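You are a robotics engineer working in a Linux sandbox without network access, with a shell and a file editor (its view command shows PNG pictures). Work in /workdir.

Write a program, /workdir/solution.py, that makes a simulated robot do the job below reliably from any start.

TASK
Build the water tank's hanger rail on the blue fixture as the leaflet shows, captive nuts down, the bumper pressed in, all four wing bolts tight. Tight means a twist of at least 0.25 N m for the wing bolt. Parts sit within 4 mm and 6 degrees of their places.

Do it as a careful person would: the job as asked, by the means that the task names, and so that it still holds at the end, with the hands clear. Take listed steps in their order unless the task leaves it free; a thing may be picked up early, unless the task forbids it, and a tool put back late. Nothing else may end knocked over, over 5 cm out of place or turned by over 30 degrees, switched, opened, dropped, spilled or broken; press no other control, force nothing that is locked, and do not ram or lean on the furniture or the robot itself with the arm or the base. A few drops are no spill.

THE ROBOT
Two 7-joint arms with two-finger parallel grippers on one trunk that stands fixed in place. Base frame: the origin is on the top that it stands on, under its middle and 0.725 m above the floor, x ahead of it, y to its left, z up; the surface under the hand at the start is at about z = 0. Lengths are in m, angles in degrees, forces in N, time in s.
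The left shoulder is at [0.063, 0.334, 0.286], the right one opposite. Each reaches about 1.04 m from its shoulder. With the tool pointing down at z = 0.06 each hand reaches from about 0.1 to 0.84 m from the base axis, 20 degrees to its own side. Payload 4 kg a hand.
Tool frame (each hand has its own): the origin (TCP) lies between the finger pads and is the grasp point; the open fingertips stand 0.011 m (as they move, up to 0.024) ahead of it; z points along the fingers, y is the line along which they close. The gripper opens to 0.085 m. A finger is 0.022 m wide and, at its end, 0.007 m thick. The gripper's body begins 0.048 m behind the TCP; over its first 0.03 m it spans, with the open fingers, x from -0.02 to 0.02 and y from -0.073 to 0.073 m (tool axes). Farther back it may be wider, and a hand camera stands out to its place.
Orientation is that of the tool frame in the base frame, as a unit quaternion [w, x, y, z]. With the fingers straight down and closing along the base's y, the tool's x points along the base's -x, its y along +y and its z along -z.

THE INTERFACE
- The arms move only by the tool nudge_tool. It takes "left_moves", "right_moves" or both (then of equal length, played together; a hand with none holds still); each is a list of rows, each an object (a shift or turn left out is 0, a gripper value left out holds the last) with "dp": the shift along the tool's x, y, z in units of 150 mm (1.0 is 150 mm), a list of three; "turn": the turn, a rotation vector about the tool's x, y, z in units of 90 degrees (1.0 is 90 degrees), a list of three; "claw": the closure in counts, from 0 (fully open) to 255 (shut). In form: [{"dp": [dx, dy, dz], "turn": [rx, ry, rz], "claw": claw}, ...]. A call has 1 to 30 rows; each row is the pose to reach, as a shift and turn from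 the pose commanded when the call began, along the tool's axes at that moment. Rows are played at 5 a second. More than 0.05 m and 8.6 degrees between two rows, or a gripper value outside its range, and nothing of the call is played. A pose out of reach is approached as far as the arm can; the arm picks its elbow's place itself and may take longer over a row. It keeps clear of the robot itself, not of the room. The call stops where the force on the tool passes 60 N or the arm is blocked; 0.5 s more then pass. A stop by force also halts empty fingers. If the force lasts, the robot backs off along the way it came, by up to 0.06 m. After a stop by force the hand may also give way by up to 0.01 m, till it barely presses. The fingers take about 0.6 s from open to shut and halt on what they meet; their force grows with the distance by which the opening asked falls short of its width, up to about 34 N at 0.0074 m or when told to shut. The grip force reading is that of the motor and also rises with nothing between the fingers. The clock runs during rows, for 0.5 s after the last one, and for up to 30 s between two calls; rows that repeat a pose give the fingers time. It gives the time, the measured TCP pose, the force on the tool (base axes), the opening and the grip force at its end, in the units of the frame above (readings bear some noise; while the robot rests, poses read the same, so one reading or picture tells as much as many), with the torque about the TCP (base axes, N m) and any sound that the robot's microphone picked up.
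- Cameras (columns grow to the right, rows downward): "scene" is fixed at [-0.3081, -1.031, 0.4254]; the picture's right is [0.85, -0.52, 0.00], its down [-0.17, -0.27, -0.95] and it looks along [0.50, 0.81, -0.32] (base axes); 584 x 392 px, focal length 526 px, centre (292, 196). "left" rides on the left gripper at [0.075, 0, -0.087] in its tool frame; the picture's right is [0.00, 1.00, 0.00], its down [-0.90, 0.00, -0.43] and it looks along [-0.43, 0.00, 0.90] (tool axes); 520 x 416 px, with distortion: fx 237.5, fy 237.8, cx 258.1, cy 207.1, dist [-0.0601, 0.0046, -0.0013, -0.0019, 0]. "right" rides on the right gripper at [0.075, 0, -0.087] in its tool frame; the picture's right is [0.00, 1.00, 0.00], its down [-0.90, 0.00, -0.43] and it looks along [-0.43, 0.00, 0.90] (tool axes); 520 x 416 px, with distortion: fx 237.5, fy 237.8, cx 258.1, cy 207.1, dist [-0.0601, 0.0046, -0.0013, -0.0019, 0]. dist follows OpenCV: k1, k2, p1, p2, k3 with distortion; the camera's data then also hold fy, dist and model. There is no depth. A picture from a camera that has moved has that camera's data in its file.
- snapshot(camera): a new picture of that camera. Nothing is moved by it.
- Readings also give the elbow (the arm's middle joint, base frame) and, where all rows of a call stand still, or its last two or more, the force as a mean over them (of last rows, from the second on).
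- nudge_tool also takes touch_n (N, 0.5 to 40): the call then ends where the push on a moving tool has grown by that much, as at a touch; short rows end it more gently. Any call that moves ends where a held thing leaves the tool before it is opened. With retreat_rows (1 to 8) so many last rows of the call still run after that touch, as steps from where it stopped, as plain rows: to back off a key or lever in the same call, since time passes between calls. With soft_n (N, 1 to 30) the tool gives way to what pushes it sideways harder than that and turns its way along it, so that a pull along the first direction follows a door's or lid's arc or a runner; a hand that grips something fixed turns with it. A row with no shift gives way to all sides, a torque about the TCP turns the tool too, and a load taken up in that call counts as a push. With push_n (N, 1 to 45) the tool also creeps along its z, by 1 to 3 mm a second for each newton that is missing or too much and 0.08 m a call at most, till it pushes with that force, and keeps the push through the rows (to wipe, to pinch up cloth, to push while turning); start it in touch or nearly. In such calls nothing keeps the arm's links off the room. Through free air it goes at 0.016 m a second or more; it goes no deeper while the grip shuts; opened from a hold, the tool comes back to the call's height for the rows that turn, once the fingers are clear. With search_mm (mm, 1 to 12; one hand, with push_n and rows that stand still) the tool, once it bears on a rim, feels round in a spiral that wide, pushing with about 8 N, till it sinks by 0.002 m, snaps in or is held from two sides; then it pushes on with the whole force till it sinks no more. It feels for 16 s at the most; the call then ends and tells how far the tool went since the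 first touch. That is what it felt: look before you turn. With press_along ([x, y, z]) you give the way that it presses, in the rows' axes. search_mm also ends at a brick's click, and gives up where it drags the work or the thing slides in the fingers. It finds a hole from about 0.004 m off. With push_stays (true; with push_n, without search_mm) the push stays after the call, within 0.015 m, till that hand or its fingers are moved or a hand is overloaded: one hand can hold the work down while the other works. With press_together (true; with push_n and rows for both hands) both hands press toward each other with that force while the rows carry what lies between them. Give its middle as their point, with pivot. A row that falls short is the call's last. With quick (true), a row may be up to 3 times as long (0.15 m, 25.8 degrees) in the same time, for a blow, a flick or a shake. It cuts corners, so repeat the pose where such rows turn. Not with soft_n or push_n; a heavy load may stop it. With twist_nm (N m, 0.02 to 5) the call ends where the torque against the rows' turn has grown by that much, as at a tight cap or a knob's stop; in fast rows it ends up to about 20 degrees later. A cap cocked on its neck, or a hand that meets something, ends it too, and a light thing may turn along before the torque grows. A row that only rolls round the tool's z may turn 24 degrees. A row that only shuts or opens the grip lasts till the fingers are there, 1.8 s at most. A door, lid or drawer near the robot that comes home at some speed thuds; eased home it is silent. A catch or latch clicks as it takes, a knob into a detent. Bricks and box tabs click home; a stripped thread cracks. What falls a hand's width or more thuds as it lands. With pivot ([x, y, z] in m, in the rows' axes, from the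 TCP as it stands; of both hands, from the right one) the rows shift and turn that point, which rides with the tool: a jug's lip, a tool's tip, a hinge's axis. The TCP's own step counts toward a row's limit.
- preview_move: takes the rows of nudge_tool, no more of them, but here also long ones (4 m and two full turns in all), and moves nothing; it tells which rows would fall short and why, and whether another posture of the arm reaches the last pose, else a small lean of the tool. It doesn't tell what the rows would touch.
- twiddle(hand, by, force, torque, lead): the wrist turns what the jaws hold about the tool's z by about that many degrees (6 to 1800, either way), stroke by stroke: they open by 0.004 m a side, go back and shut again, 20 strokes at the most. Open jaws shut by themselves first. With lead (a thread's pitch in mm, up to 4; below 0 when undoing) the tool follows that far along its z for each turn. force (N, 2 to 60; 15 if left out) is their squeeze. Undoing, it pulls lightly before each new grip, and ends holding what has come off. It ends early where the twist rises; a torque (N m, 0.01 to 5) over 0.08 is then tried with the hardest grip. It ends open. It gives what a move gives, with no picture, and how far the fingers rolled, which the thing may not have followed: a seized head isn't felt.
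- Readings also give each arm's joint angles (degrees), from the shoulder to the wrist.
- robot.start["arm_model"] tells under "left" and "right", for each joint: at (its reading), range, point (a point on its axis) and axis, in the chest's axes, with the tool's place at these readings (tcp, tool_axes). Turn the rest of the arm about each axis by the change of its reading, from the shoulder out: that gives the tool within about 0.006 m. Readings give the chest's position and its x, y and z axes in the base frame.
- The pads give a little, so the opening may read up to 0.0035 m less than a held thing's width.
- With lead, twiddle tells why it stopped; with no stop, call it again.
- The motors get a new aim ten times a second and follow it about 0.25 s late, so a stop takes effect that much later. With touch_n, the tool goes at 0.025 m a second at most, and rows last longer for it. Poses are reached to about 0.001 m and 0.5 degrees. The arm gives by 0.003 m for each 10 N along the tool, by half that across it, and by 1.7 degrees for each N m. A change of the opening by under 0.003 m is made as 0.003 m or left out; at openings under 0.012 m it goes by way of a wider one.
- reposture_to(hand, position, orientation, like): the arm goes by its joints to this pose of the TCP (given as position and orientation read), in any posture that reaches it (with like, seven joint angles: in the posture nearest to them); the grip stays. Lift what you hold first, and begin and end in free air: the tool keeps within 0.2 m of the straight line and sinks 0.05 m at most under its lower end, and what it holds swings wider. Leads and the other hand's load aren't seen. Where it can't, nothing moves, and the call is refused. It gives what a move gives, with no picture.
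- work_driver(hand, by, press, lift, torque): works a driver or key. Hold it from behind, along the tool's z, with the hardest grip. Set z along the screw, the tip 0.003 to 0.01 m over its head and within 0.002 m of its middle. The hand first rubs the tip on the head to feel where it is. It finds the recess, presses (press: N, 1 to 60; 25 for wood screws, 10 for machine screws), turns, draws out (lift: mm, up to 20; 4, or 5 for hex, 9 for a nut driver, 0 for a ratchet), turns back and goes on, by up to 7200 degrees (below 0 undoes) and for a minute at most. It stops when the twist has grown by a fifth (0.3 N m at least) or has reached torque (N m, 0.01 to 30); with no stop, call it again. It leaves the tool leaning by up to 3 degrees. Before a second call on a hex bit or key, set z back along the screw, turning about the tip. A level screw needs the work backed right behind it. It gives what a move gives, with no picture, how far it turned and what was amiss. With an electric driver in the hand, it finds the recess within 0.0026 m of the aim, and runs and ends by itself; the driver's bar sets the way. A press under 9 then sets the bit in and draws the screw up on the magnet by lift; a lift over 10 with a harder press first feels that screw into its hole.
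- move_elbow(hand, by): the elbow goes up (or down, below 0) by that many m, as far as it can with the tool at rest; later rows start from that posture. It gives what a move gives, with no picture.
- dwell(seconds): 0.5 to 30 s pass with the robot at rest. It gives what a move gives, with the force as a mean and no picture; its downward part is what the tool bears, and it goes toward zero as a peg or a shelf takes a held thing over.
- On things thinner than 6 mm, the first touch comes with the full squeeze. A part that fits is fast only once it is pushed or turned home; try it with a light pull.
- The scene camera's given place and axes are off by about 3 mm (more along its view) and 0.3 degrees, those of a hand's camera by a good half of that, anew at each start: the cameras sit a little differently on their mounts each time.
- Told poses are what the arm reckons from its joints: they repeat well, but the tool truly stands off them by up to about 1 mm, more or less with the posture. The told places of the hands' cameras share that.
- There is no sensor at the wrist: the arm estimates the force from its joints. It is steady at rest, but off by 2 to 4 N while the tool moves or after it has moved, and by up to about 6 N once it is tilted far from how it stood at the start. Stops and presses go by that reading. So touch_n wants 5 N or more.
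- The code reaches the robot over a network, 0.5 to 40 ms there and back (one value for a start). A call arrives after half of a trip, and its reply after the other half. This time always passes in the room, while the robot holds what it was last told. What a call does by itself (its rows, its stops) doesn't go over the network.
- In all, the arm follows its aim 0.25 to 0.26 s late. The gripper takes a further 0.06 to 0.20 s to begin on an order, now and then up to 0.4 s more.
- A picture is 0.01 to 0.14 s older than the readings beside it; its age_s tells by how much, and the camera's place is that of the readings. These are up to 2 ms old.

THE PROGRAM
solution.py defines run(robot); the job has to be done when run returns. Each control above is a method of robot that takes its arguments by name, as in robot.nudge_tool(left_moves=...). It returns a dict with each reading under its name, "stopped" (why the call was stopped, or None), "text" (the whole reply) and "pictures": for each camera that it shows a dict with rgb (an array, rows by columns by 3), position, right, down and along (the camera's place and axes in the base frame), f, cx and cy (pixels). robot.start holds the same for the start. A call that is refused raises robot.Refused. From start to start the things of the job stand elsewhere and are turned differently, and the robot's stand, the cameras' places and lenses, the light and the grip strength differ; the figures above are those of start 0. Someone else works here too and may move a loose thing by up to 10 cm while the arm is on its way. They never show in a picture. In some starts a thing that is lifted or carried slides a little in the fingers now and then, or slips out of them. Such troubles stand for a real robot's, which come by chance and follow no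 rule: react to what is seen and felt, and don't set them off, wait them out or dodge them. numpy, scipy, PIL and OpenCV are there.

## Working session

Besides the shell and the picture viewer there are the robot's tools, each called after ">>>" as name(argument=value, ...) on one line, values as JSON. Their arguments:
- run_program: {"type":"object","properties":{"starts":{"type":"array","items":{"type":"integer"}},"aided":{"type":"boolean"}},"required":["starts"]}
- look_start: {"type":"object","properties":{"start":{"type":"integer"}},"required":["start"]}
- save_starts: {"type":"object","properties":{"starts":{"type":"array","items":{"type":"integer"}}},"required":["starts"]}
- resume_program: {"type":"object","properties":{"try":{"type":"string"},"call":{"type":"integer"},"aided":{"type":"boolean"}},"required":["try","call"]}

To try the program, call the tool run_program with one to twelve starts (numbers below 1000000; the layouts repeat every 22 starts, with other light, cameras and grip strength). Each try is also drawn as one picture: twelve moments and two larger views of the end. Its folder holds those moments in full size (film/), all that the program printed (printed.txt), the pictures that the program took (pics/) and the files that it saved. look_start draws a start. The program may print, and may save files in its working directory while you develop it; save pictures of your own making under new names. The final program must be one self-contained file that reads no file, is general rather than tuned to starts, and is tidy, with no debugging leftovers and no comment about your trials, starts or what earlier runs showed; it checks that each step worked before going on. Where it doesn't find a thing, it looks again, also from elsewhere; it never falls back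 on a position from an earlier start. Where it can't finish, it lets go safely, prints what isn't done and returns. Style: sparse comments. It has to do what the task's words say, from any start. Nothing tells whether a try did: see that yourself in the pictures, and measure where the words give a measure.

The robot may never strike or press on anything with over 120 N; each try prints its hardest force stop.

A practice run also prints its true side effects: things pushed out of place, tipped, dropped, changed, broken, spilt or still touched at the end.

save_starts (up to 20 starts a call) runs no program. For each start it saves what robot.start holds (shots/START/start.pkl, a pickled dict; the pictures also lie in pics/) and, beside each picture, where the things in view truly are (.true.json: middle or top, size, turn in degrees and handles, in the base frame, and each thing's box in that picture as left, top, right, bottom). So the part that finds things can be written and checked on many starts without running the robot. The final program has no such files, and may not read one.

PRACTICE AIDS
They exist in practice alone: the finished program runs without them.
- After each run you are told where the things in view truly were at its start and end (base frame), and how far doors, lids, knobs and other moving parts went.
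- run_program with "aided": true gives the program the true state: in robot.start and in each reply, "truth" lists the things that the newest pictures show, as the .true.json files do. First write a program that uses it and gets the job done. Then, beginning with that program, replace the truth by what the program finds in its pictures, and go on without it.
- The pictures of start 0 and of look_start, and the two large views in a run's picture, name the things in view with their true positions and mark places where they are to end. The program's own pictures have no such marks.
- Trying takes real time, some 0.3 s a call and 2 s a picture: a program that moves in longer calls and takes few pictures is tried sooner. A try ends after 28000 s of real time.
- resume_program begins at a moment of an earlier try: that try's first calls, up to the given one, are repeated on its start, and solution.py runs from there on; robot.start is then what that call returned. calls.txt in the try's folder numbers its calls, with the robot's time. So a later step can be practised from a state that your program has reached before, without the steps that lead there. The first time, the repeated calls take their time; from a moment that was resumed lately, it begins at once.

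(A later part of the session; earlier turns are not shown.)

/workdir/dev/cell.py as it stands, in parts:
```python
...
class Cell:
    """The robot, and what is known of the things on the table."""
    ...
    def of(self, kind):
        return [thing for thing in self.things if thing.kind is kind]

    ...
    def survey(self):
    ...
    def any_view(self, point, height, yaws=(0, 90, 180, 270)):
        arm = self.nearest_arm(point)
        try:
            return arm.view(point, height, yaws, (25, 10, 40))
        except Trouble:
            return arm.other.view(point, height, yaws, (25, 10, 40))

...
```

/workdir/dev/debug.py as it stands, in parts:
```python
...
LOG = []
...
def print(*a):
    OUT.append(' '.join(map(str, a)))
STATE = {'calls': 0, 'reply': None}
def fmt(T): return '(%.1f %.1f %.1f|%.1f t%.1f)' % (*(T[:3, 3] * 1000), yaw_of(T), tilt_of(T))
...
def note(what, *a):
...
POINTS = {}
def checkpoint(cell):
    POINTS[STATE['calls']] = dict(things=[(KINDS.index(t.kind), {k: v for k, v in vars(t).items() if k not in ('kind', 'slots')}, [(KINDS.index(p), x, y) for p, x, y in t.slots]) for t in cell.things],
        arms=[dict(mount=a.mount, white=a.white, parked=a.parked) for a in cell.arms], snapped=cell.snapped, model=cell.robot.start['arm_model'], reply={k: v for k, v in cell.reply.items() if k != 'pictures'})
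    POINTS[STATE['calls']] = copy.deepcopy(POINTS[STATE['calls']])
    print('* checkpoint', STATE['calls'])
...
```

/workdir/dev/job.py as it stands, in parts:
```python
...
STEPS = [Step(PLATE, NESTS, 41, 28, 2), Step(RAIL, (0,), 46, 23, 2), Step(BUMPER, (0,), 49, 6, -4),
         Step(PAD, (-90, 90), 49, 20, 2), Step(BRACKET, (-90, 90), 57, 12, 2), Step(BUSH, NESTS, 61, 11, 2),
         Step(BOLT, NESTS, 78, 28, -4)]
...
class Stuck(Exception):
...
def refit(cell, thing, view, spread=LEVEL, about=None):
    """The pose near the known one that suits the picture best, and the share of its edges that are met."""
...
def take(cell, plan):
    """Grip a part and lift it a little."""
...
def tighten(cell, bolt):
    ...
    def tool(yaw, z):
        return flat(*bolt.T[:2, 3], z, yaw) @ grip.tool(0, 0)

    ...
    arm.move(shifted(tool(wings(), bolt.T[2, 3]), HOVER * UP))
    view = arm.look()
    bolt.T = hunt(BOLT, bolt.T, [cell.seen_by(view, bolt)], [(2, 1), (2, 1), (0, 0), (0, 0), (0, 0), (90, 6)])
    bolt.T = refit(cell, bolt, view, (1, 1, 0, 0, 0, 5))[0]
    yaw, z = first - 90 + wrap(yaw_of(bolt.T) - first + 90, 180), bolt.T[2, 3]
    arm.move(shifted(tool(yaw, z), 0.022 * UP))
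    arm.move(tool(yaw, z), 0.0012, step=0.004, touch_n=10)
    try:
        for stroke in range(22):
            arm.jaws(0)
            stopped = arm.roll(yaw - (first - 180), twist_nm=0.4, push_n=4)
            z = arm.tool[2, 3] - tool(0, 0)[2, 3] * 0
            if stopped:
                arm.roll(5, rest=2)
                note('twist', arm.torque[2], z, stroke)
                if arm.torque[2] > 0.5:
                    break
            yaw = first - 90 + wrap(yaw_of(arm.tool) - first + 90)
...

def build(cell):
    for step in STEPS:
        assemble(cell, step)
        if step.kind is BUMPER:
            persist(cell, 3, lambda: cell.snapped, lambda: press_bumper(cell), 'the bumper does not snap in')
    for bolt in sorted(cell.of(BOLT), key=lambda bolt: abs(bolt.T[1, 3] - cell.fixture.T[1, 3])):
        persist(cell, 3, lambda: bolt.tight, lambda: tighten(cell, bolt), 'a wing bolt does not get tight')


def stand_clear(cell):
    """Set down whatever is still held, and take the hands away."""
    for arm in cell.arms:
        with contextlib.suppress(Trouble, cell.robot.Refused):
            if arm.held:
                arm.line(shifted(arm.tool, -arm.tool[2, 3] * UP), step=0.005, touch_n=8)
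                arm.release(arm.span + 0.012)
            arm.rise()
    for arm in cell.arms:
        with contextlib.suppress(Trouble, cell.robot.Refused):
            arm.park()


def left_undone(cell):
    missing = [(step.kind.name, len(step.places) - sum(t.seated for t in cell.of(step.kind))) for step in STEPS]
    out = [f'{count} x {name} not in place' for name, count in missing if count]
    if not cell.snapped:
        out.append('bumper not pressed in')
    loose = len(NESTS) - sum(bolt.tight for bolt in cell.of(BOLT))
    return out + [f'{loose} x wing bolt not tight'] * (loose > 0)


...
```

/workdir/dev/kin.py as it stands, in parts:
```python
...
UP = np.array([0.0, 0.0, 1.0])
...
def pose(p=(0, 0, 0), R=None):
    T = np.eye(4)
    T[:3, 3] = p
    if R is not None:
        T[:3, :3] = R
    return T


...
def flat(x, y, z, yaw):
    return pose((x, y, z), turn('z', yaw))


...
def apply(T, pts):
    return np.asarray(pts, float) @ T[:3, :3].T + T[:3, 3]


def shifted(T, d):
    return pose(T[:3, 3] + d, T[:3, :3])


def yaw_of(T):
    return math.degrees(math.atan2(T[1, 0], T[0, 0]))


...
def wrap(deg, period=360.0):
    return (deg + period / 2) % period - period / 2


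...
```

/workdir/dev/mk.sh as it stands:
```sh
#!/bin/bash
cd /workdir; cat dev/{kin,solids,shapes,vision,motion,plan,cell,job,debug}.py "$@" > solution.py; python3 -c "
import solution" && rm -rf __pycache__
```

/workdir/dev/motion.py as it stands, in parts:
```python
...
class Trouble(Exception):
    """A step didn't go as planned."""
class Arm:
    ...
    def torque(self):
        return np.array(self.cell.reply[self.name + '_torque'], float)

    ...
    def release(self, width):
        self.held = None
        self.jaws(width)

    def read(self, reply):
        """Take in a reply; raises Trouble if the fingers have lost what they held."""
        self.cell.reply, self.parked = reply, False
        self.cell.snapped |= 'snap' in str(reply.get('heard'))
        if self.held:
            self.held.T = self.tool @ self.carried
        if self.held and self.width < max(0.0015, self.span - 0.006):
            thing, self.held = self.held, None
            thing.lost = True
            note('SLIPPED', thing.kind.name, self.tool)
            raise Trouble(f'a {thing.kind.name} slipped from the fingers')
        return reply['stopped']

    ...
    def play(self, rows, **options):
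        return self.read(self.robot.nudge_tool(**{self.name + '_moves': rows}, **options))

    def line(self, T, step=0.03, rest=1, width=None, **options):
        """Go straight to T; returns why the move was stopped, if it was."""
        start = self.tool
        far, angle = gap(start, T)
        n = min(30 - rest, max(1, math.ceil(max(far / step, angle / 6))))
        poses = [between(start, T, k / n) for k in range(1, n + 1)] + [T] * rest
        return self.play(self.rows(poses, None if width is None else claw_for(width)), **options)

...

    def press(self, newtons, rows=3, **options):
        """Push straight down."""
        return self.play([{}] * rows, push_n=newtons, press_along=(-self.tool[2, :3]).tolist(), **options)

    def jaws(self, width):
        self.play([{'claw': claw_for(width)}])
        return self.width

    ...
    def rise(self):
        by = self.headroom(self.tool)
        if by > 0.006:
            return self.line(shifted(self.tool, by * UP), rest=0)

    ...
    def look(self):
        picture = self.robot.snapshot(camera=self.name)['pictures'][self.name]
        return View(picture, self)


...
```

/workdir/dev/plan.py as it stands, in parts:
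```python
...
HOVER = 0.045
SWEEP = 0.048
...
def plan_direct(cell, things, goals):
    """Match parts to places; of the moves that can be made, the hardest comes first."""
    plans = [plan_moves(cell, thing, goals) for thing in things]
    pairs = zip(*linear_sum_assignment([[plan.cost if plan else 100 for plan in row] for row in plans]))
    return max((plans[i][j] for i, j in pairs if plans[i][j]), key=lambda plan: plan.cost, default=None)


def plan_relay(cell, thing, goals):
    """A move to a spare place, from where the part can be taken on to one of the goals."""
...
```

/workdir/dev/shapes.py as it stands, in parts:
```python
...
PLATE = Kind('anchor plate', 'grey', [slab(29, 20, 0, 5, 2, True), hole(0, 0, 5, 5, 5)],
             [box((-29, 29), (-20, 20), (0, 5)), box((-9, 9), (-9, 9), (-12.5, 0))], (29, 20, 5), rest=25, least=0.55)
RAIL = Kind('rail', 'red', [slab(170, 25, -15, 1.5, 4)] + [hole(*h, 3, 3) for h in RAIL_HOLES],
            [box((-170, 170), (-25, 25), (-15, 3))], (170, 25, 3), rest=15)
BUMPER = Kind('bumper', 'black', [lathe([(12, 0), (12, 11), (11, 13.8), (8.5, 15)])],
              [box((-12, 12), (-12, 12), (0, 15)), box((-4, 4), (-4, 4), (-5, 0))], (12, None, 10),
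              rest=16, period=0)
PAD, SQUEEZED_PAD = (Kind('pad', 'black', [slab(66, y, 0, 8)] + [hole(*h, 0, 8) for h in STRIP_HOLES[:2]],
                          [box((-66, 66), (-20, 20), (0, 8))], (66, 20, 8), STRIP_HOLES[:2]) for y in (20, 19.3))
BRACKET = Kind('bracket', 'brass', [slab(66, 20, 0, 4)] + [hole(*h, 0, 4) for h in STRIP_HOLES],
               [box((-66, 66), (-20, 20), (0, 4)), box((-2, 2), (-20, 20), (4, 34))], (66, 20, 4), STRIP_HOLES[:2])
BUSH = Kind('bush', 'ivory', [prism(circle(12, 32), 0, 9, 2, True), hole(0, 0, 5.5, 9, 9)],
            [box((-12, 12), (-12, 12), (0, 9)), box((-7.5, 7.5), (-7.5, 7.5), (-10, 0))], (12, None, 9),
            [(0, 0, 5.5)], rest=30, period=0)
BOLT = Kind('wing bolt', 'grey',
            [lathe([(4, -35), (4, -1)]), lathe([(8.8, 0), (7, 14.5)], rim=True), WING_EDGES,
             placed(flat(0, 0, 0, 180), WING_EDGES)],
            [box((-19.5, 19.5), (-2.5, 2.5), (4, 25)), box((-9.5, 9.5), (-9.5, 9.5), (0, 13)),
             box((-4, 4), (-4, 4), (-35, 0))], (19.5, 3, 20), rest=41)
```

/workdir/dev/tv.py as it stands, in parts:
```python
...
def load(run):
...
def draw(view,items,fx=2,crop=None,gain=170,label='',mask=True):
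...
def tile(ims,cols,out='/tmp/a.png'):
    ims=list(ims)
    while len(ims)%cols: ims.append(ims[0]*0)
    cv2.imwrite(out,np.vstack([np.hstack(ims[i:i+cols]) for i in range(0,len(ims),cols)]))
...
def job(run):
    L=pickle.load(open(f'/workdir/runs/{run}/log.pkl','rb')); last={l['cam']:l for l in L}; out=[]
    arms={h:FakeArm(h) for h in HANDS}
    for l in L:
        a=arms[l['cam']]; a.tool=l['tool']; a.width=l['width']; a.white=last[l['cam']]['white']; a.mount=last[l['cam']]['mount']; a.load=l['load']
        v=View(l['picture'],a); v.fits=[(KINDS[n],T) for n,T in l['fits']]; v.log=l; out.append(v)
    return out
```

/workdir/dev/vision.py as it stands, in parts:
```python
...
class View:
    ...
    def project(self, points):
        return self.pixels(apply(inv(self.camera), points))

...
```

```bash
cd /workdir; python3 - <<'E'
def sub(f,a,b,n=1):
    s=open(f'dev/{f}.py').read(); assert a in s,(f,a); open(f'dev/{f}.py','w').write(s.replace(a,b) if n==0 else s.replace(a,b,n))
s=open('dev/job.py').read()
a=s.index("    try:\n        for stroke in range(22)"); b=s.index("def build(cell)")
s=s[:a]+'''    try:
        run_down(arm, first)
    finally:
        arm.jaws(grip.wide)
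        bolt.T = flat(*bolt.T[:2, 3], z + arm.tool[2, 3] - tool(yaw, z)[2, 3], yaw_of(arm.tool))
    arm.line(shifted(arm.tool, HOVER * UP), step=0.015)
    refit(cell, bolt, arm.look(), (1, 1, 3, 0, 0, 5))
    if bolt.T[2, 3] > 0.073:
        raise Trouble('a wing bolt binds before it is down')
    bolt.tight = True


def run_down(arm, first):
    """Turn the wings clockwise, from the heading `first` on for half a turn at a time, till they resist."""
    for _ in range(24):
        arm.jaws(0)
        if arm.roll(90 + wrap(yaw_of(arm.tool) - first + 90), twist_nm=0.4, push_n=4):
            arm.roll(5, rest=2)
            note('twist', arm.torque[2], arm.tool)
            if arm.torque[2] > 0.5:
                return
        left = 90 + wrap(yaw_of(arm.tool) - first + 90)
        if left < 12:
            arm.jaws(SWEEP)
            arm.roll(-180, rest=2)
    raise Trouble('a wing bolt turns without getting tight')


'''+s[b:]
open('dev/job.py','w').write(s)
sub('motion',"    def press(self",'''    def roll(self, angle, rest=1, **options):
        """Turn about the tool's own axis."""
        n = max(1, math.ceil(abs(angle) / 20))
        return self.play([{'turn': [0, 0, angle / 90 * min(k / n, 1)]} for k in range(1, n + rest + 1)], **options)

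    def press(self''')
sub('job',"""                arm.release(arm.span + 0.012)
            arm.rise()""","""            arm.release(max(arm.width + 0.012, 0.02))
            arm.rise()""")
sub('job',"    return out + [f'{loose} x wing bolt not tight'] * (loose > 0)","    return out + ([f'{loose} x wing bolt not tight'] if loose else [])")
sub('motion',"""            note('SLIPPED', thing.kind.name, self.tool)
""","""            note('SLIPPED', thing.kind.name, self.tool)
            self.jaws(0.085)
""")
E
cat > /tmp/drop.py <<'E'

def resumed_drop(cell):
    rng = np.random.default_rng(int(abs(cell.of(RAIL)[0].T[0, 3]) * 1e5))
    todo = [(st, t) for st in STEPS for t in cell.of(st.kind)]
    pick = lambda kind, n: [x for x in todo if x[0].kind is kind][:n]
    todo = pick(BUMPER, 1) + pick(BOLT, 2) + pick(BUSH, 2) + pick(PLATE, 3) + pick(BRACKET, 1) + pick(PAD, 1) + pick(BOLT, 4)[2:] + pick(BUSH, 4)[2:]
    for st, thing in todo:
        try:
            goal = cell.fixture.T @ pose((rng.choice(st.places) / 1000, 0, st.height / 1000))
            plan = plan_direct(cell, [thing], [goal]) or plan_relay(cell, thing, [goal])
            if not plan: continue
            take(cell, plan); arm = plan.arm
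            u = rng.random()
            if u < 0.5: arm.line(shifted(arm.tool, rng.uniform(0, 0.06) * UP))
            else:
                arm.rise(); arm.line(shifted(arm.tool, (goal - arm.tool)[:3, 3] * (1, 1, 0) * rng.uniform(0.1, 0.7)))
            at = thing.T.copy()
            arm.held = None; thing.lost = True
            arm.play([{'claw': 0, 'dp': [rng.uniform(-.1, .1), 0, 0]}, {}, {}])
            before = STATE['truth']
            first = len(LOG)
            for yaws in ((0, 180), (90, 270)):
                with contextlib.suppress(Trouble): cell.any_view(at[:3, 3] * (1, 1, 0), 0.3, yaws)
            known = [apply(t.T, (0, 0, 0)) for t in cell.of(thing.kind) if not t.lost] + STATE.setdefault(thing.kind.name, [])
            c = [t for l in LOG[first:] for t in l['truth'] if thing.kind.name in t['name'] and all(np.linalg.norm(np.array(t['centre']) - k) > 0.012 for k in known)]
            t = min(c, key=lambda t: np.linalg.norm(np.array(t['centre']) - at[:3, 3]), default=None)
            if t:
                STATE[thing.kind.name].append(np.array(t['centre']))
                for yaws in ((0, 180), (90, 270)):
                    with contextlib.suppress(Trouble): cell.any_view(np.array(t['centre']), 0.2, yaws)
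            print('* DROP', thing.kind.name, fmt(at), 'over source' if u < 0.5 else 'on way', list(range(first, len(LOG))), t and (t['centre'], t['yaw'], t['tilt']))
            checkpoint(cell)
            POINTS[STATE['calls']]['drop'] = dict(kind=thing.kind.name, at=at, pics=list(range(first, len(LOG))), truth=t)
        except Trouble as why:
            print('* TROUBLE', why)
            stand_clear(cell)
def _run(robot):
    cell = Cell(robot); cell.survey(); checkpoint(cell); resumed_drop(cell); stand_clear(cell)
E
cp /tmp/drop.py dev/drop.py; dev/mk.sh dev/drop.py
```

```text
(no output)
```

>>> run_program(starts=[0,1,2,3], aided=true)

```text
start 0: the program ran to its end; ended at 756 s after 340 calls; force stops 0; side effects: none; picture: runs/026_start0/film.png
truly, at the start (base frame, m): welded anchor plate middle [0.092, 0.114, 0.021], turned -99.0 degrees; welded anchor plate middle [0.185, 0.191, 0.021], turned -99.0 degrees; welded anchor plate middle [0.172, 0.102, 0.021], turned -99.0 degrees; channel rail middle [0.355, -0.212, 0.009], turned -86.0 degrees; rubber pad middle [0.347, 0.109, 0.004], turned -91.0 degrees; strap bracket middle [0.285, -0.484, 0.017], turned -83.0 degrees; rubber pad middle [0.407, 0.115, 0.004], turned -91.0 degrees; strap bracket middle [0.423, -0.523, 0.017], turned -71.0 degrees; flanged bush middle [0.128, -0.421, 0.03], turned -114.0 degrees; flanged bush middle [0.105, -0.47, 0.03], turned -114.0 degrees; flanged bush middle [0.083, -0.519, 0.03], turned -114.0 degrees; flanged bush middle [0.061, -0.568, 0.03], turned -114.0 degrees; wing bolt middle [0.184, -0.446, 0.036], turned -114.0 degrees; wing bolt middle [0.162, -0.495, 0.036], turned -114.0 degrees; wing bolt middle [0.139, -0.545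, 0.036], turned -114.0 degrees; wing bolt middle [0.117, -0.594, 0.036], turned -114.0 degrees
truly, at the end (base frame, m): welded anchor plate middle [0.104, 0.102, 0.034], turned -99.0 degrees; welded anchor plate middle [0.186, 0.19, 0.021], turned -99.0 degrees; welded anchor plate middle [0.171, 0.101, 0.021], turned -99.0 degrees; channel rail middle [0.355, -0.212, 0.009], turned -86.0 degrees; rubber pad middle [0.347, 0.109, 0.004], turned -91.0 degrees; strap bracket middle [0.285, -0.484, 0.017], turned -83.0 degrees; rubber pad middle [0.409, 0.105, 0.004], turned -92.0 degrees; strap bracket middle [0.416, -0.526, 0.017], turned -73.0 degrees; flanged bush middle [0.128, -0.42, 0.03], turned -115.0 degrees; flanged bush middle [0.104, -0.47, 0.03], turned -115.0 degrees; flanged bush middle [0.139, -0.515, 0.041], turned -45.0 degrees; flanged bush middle [0.112, -0.439, 0.041], turned -153.0 degrees; wing bolt middle [0.249, -0.487, 0.01], turned 163.0 degrees; wing bolt middle [0.163, -0.498, 0.036], turned -129.0 degrees; wing bolt middle [0.154, -0.365, 0.011], turned -8.0 degrees; wing bolt middle [0.136, -0.47, 0.039], turned -139.0 degrees
  c340 t756 repos r  p[162.5, -612.2, 305.7] f[1.0, -0.0, 0.0] m[0.03, 0.14, -0.07] w63.9 g0

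start 1: the program ran to its end; ended at 699 s after 326 calls; force stops 0; side effects: none; picture: runs/026_start1/film.png
truly, at the start (base frame, m): welded anchor plate middle [0.157, 0.634, 0.021], turned -116.0 degrees; welded anchor plate middle [0.118, 0.553, 0.021], turned -116.0 degrees; welded anchor plate middle [0.229, 0.598, 0.021], turned -116.0 degrees; channel rail middle [0.355, 0.246, 0.009], turned -88.0 degrees; rubber pad middle [0.321, 0.529, 0.004], turned -102.0 degrees; strap bracket middle [0.328, -0.036, 0.017], turned -97.0 degrees; rubber pad middle [0.42, 0.565, 0.004], turned -85.0 degrees; strap bracket middle [0.427, -0.111, 0.017], turned -108.0 degrees; flanged bush middle [0.178, -0.042, 0.03], turned -108.0 degrees; flanged bush middle [0.161, -0.094, 0.03], turned -108.0 degrees; flanged bush middle [0.144, -0.145, 0.03], turned -108.0 degrees; flanged bush middle [0.127, -0.196, 0.03], turned -108.0 degrees; wing bolt middle [0.236, -0.062, 0.036], turned -108.0 degrees; wing bolt middle [0.22, -0.113, 0.036], turned -108.0 degrees; wing bolt middle [0.203, -0.164, 0.036], turned -108.0 degrees; wing bolt middle [0.186, -0.216, 0.036], turned -108.0 degrees
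truly, at the end (base frame, m): welded anchor plate middle [0.157, 0.634, 0.021], turned -116.0 degrees; welded anchor plate middle [0.263, 0.363, 0.017], turned 7.0 degrees; welded anchor plate middle [0.195, 0.422, 0.009], turned -116.0 degrees; channel rail middle [0.355, 0.246, 0.009], turned -88.0 degrees; rubber pad middle [0.323, 0.528, 0.004], turned -103.0 degrees; strap bracket middle [0.328, -0.036, 0.017], turned -97.0 degrees; rubber pad middle [0.42, 0.565, 0.004], turned -85.0 degrees; strap bracket middle [0.427, -0.11, 0.017], turned -109.0 degrees; flanged bush middle [0.176, 0.03, 0.02], turned -153.0 degrees; flanged bush middle [0.027, 0.095, 0.01], turned 93.0 degrees; flanged bush middle [0.132, -0.033, 0.01], turned 64.0 degrees; flanged bush middle [0.128, -0.196, 0.03], turned -117.0 degrees; wing bolt middle [0.237, -0.062, 0.036], turned -108.0 degrees; wing bolt middle [0.22, -0.113, 0.036], turned -108.0 degrees; wing bolt middle [0.203, -0.164, 0.036], turned -108.0 degrees; wing bolt middle [0.044, -0.117, 0.011], turned -115.0 degrees
  c326 t699 repos r  p[320.0, -480.0, 305.5] f[1.0, 2.0, -1.0] m[-0.25, 0.11, 0.04] w85.1 g0

start 2: the program ran to its end; ended at 711 s after 323 calls; force stops 0; side effects: none; picture: runs/026_start2/film.png
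truly, at the start (base frame, m): welded anchor plate middle [0.102, 0.588, 0.021], turned -119.0 degrees; welded anchor plate middle [0.058, 0.509, 0.021], turned -119.0 degrees; welded anchor plate middle [0.172, 0.549, 0.021], turned -119.0 degrees; welded anchor plate middle [0.128, 0.47, 0.021], turned -119.0 degrees; channel rail middle [0.311, 0.176, 0.009], turned -87.0 degrees; rubber pad middle [0.302, 0.437, 0.004], turned -67.0 degrees; strap bracket middle [0.298, -0.088, 0.017], turned -93.0 degrees; rubber pad middle [0.409, 0.392, 0.004], turned -89.0 degrees; strap bracket middle [0.394, -0.066, 0.017], turned -89.0 degrees; flanged bush middle [0.159, -0.066, 0.03], turned -92.0 degrees; flanged bush middle [0.157, -0.12, 0.03], turned -92.0 degrees; flanged bush middle [0.156, -0.174, 0.03], turned -92.0 degrees; flanged bush middle [0.154, -0.227, 0.03], turned -92.0 degrees; wing bolt middle [0.221, -0.067, 0.036], turned -92.0 degrees; wing bolt middle [0.219, -0.121, 0.036], turned -92.0 degrees; wing bolt middle [0.218, -0.175, 0.036], turned -92.0 degrees
truly, at the end (base frame, m): channel rail middle [0.311, 0.176, 0.009], turned -87.0 degrees; rubber pad middle [0.302, 0.437, 0.004], turned -67.0 degrees; strap bracket middle [0.299, -0.088, 0.017], turned -93.0 degrees; rubber pad middle [0.385, 0.346, 0.004], turned -88.0 degrees; strap bracket middle [0.419, 0.003, 0.017], turned -88.0 degrees; flanged bush middle [0.156, -0.056, 0.04], turned -111.0 degrees; flanged bush middle [0.158, -0.119, 0.03], turned -109.0 degrees; flanged bush middle [0.155, -0.174, 0.03], turned -75.0 degrees; flanged bush middle [0.147, -0.03, 0.011], turned -151.0 degrees; wing bolt middle [0.265, -0.107, 0.021], turned -117.0 degrees; wing bolt middle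 [0.218, -0.123, 0.036], turned -93.0 degrees; wing bolt middle [0.207, 0.164, 0.039], turned 156.0 degrees; wing bolt middle [0.211, 0.101, 0.07], turned -92.0 degrees; rubber bumper middle [0.241, 0.099, 0.02], turned -174.0 degrees; parts board middle [0.115, 0.529, 0.012], turned -119.0 degrees; parts board middle [0.391, -0.206, 0.008], turned -75.0 degrees
  c323 t711 repos r  p[319.8, -479.3, 305.8] f[-1.0, 3.0, -0.0] m[-0.48, -0.03, 0.11] w85.1 g0

start 3: the program ran to its end; ended at 692 s after 337 calls; force stops 0; side effects: none; picture: runs/026_start3/film.png
truly, at the start (base frame, m): welded anchor plate middle [0.112, 0.197, 0.021], turned -88.0 degrees; welded anchor plate middle [0.115, 0.107, 0.021], turned -88.0 degrees; welded anchor plate middle [0.192, 0.199, 0.021], turned -88.0 degrees; welded anchor plate middle [0.195, 0.109, 0.021], turned -88.0 degrees; channel rail middle [0.336, -0.203, 0.009], turned -93.0 degrees; rubber pad middle [0.32, 0.104, 0.004], turned -100.0 degrees; strap bracket middle [0.302, -0.463, 0.017], turned -66.0 degrees; rubber pad middle [0.43, 0.139, 0.004], turned -108.0 degrees; strap bracket middle [0.421, -0.477, 0.017], turned -85.0 degrees; flanged bush middle [0.113, -0.436, 0.03], turned -106.0 degrees; flanged bush middle [0.099, -0.488, 0.03], turned -106.0 degrees; flanged bush middle [0.084, -0.54, 0.03], turned -106.0 degrees; flanged bush middle [0.07, -0.592, 0.03], turned -106.0 degrees; wing bolt middle [0.173, -0.453, 0.036], turned -106.0 degrees; wing bolt middle [0.159, -0.505, 0.036], turned -106.0 degrees; wing bolt middle [0.144, -0.557, 0.036], turned -106.0 degrees
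truly, at the end (base frame, m): 
  c337 t692 repos r  p[162.8, -612.3, 306.3] f[0.0, 1.0, -0.0] m[-0.16, 0.04, 0.13] w85.3 g0
```

```bash
cd /workdir; grep -h -E 'DROP|TROUBLE|Trace' runs/026_start*/out.txt | cut -c1-170; cat > dev/dr.py <<'E'
exec(open('/workdir/dev/tv.py').read())
def drops(runs):
    for r in runs:
        V=job(r); P=pickle.load(open(f'/workdir/runs/{r}/points.pkl','rb'))
        for c,p in P.items():
            if 'drop' in p: yield r,c,p,[V[i] for i in p['drop']['pics']]
if __name__=='__main__':
    ims=[]
    for r,c,p,V in drops(sys.argv[1:]):
        d=p['drop']
        if d['truth']:
            v=V[-1]; uv=v.project(np.array(d['truth']['centre']))
            ims.append(draw(v,[],1.6,(uv,130,110),label='%s c%d'%(r[-1],c),mask=False))
    tile(ims,9)
E
python3 dev/dr.py 026_start{0,1,2,3}
```

```text
* DROP bumper (268.0 -617.0 86.2|-0.4 t0.2) over source [15, 16] None
* DROP wing bolt (139.3 -469.9 154.9|65.8 t0.5) on way [18, 19] None
* DROP wing bolt (181.9 -360.5 154.0|66.2 t0.1) on way [21, 22] ([0.154, -0.365, 0.011], -8.0, 101)
* DROP bush (109.3 -432.5 130.1|65.6 t0.1) on way [24, 25, 26, 27] ([0.109, -0.433, 0.04], -115.0, 0)
* DROP bush (106.2 -435.0 130.0|65.9 t0.0) on way [29, 30, 31, 32] ([0.12, -0.447, 0.041], -166.0, 90)
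* DROP anchor plate (171.3 101.9 111.6|81.1 t0.5) over source [34, 35] ([0.171, 0.101, 0.021], -99.0, 0)
* DROP anchor plate (94.3 115.0 124.8|81.2 t0.1) over source [37, 38, 39, 40] ([0.104, 0.102, 0.034], -99.0, 50)
* DROP anchor plate (186.3 190.6 85.4|81.1 t0.2) over source [42, 43] ([0.186, 0.19, 0.021], -99.0, 0)
* DROP bracket (424.2 -522.8 71.0|108.3 t0.3) over source [45, 46] ([0.416, -0.526, 0.017], -73.0, 0)
* DROP pad (406.0 115.9 68.8|89.2 t0.1) over source [48, 49] ([0.409, 0.105, 0.004], -92.0, 0)
* DROP wing bolt (162.6 -496.4 111.3|65.5 t0.3) over source [51, 52, 53, 54] ([0.162, -0.496, 0.036], -114.0, 0)
* DROP wing bolt (191.7 -379.2 155.8|65.0 t0.3) on way [56, 57, 58, 59] ([0.139, -0.469, 0.06], -114.0, 0)
* TROUBLE the right hand fell short: stopped in row 6 (right hand): the force on the tool changed by as much as was asked; the commanded pose now lies on the row's line, 
* TROUBLE the right hand fell short: stopped in row 4 (right hand): the force on the tool changed by as much as was asked; the commanded pose now lies on the row's line, 
* DROP bumper (341.3 -184.8 115.5|-0.2 t0.3) over source [15, 16] None
* DROP wing bolt (187.8 -141.8 155.4|71.4 t0.0) on way [18, 19, 20, 21] ([0.185, -0.154, 0.06], -108.0, 0)
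* TROUBLE the right hand fell short: None
* DROP bush (125.5 -196.5 79.2|71.6 t0.2) over source [24, 25, 26] ([0.127, -0.195, 0.03], -117.0, 0)
* DROP bush (163.3 3.8 129.6|71.6 t0.4) on way [28, 29] ([0.132, -0.033, 0.01], 64.0, 180)
* DROP anchor plate (195.3 421.4 133.2|63.9 t0.2) on way [31, 32] ([0.195, 0.422, 0.009], -116.0, 0)
* DROP anchor plate (147.8 425.9 132.3|63.9 t0.3) on way [34, 35] ([0.17, 0.476, 0.022], 64.0, 151)
* DROP anchor plate (215.3 377.1 132.6|63.8 t0.1) on way [37, 38] ([0.263, 0.363, 0.017], 7.0, 165)
* TROUBLE a bracket slipped from the fingers
* DROP pad (321.8 527.5 80.1|78.0 t0.1) over source [41, 42] ([0.323, 0.528, 0.004], -103.0, 0)
* DROP wing bolt (220.0 -113.5 120.1|71.4 t0.2) over source [44, 45, 46, 47] ([0.22, -0.113, 0.036], -108.0, 0)
* DROP wing bolt (237.1 -62.8 122.9|72.2 t0.2) over source [49, 50, 51, 52] ([0.237, -0.062, 0.036], -108.0, 0)
* DROP bush (187.2 84.7 129.6|71.8 t0.1) on way [54, 55] ([0.027, 0.095, 0.01], 93.0, 60)
* DROP bush (198.8 38.2 130.2|71.5 t0.1) on way [57, 58] ([0.176, 0.03, 0.02], -153.0, 65)
* DROP bumper (269.5 76.2 123.4|-0.4 t0.3) on way [15, 16] None
* DROP wing bolt (210.8 101.4 153.7|87.7 t0.2) on way [18, 19, 20, 21] ([0.211, 0.101, 0.07], -92.0, 0)
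* DROP wing bolt (214.1 165.3 154.9|88.7 t0.0) on way [23, 24, 25, 26] ([0.207, 0.164, 0.039], 156.0, 25)
* DROP bush (182.5 -32.8 130.3|88.6 t0.2) on way [28, 29] ([0.147, -0.03, 0.011], -151.0, 90)
* DROP bush (155.2 -173.5 128.3|88.3 t0.1) over source [31, 32, 33, 34] ([0.156, -0.174, 0.03], -75.0, 0)
* DROP anchor plate (128.1 470.4 110.1|60.8 t0.0) over source [36, 37] ([0.128, 0.471, 0.021], -119.0, 0)
* DROP anchor plate (171.8 548.7 105.4|60.6 t0.1) over source [39, 40] ([0.171, 0.546, 0.021], -119.0, 0)
* TROUBLE a bracket is not where it should be
* DROP pad (382.6 381.1 119.4|90.9 t0.0) on way [43, 44] ([0.385, 0.346, 0.004], -88.0, 0)
* DROP wing bolt (218.3 -121.2 117.1|88.1 t0.5) over source [46, 47, 48, 49] ([0.22, -0.121, 0.036], -94.0, 0)
* DROP wing bolt (220.2 -67.2 118.9|88.5 t0.2) over source [51, 52] ([0.265, -0.107, 0.021], -117.0, 120)
* DROP bush (156.4 -119.8 110.8|88.3 t0.3) over source [54, 55, 56, 57] ([0.158, -0.119, 0.03], -109.0, 0)
* DROP bush (158.7 -66.4 117.0|88.5 t0.3) over source [59, 60, 61, 62] ([0.156, -0.056, 0.04], -111.0, 0)
* DROP bumper (423.3 -608.4 103.3|-0.1 t0.2) over source [15, 16] None
* DROP wing bolt (128.8 -609.7 133.1|74.7 t0.4) over source [18, 19] None
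* DROP wing bolt (162.6 -434.2 154.3|75.2 t0.4) on way [21, 22, 23, 24] ([0.163, -0.434, 0.06], -105.0, 0)
* DROP bush (68.9 -591.7 102.8|75.0 t0.1) over source [26, 27, 28, 29] ([0.069, -0.593, 0.03], -88.0, 0)
* DROP bush (97.8 -499.6 130.0|74.4 t0.1) on way [31, 32, 33, 34] ([0.093, -0.519, 0.041], -14.0, 90)
* DROP anchor plate (205.4 -124.6 132.0|92.0 t0.0) on way [36, 37] ([0.154, -0.097, 0.009], -117.0, 0)
* DROP anchor plate (125.1 72.4 132.2|90.9 t0.1) on way [39, 40] None
* DROP anchor plate (192.0 199.7 109.9|91.8 t0.3) over source [42, 43] None
* DROP bracket (355.6 -417.5 120.5|94.7 t0.4) on way [45, 46] None
* DROP pad (272.2 -64.2 119.8|79.4 t0.0) on way [48, 49] None
* DROP wing bolt (189.0 -282.4 154.5|74.6 t0.1) on way [51, 52] None
* DROP wing bolt (182.9 -371.3 154.6|74.3 t0.3) on way [54, 55] None
* DROP bush (136.1 -364.8 130.6|74.7 t0.3) on way [57, 58] None
* DROP bush (145.8 -394.2 129.9|74.8 t0.1) on way [60, 61] None
```

View /tmp/a.png

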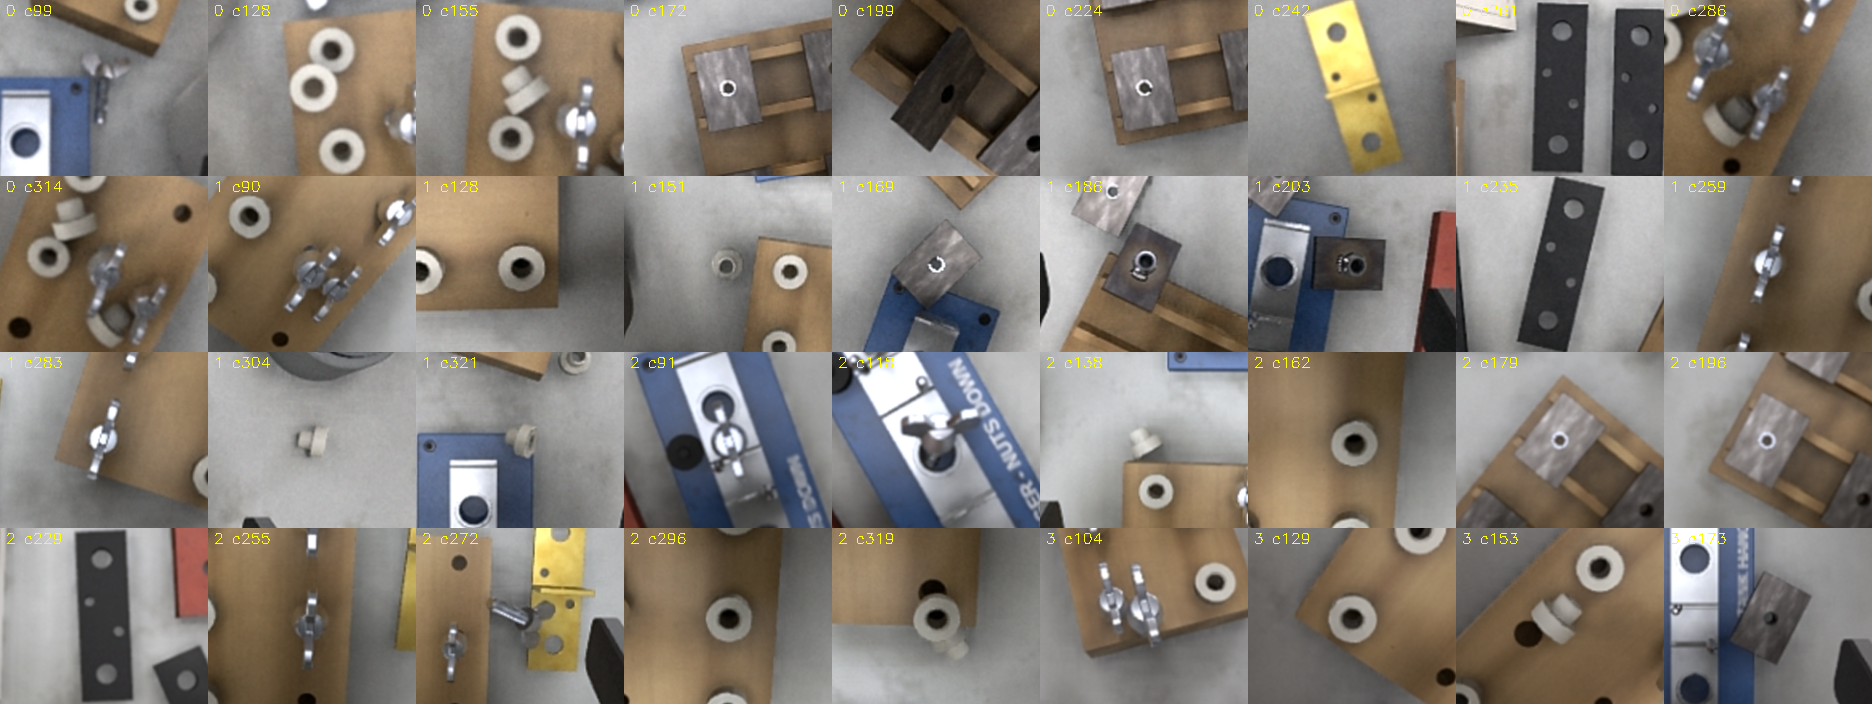

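```bash
cd /workdir; cat > /tmp/c.py <<'E'
exec(open('/workdir/dev/dr.py').read().split("if __name__")[0])
ims=[]
J={r:job('026_start%d'%r) for r in (0,1,2,3)}
def crop(r,i,p,w=90,fx=4):
    v=J[r][i]; ims.append(draw(v,[],fx,(v.project(np.array(p)),w,w*0.8),label='%d p%d'%(r,i),mask=False,gain=220))
for i in (34,35): crop(1,i,(0.17,0.476,0.022))
for i in (37,38): crop(1,i,(0.263,0.363,0.017))
for i in (31,32): crop(0,i,(0.12,-0.447,0.041))
for i in (33,34): crop(3,i,(0.093,-0.519,0.041))
for r,p in ((0,(0.268,-0.617,0.02)),(1,(0.341,-0.185,0.02)),(2,(0.241,0.099,0.02)),(3,(0.423,-0.608,0.02))): crop(r,16,p)
tile(ims,4)
E
python3 /tmp/c.py
```

```text
(no output)
```

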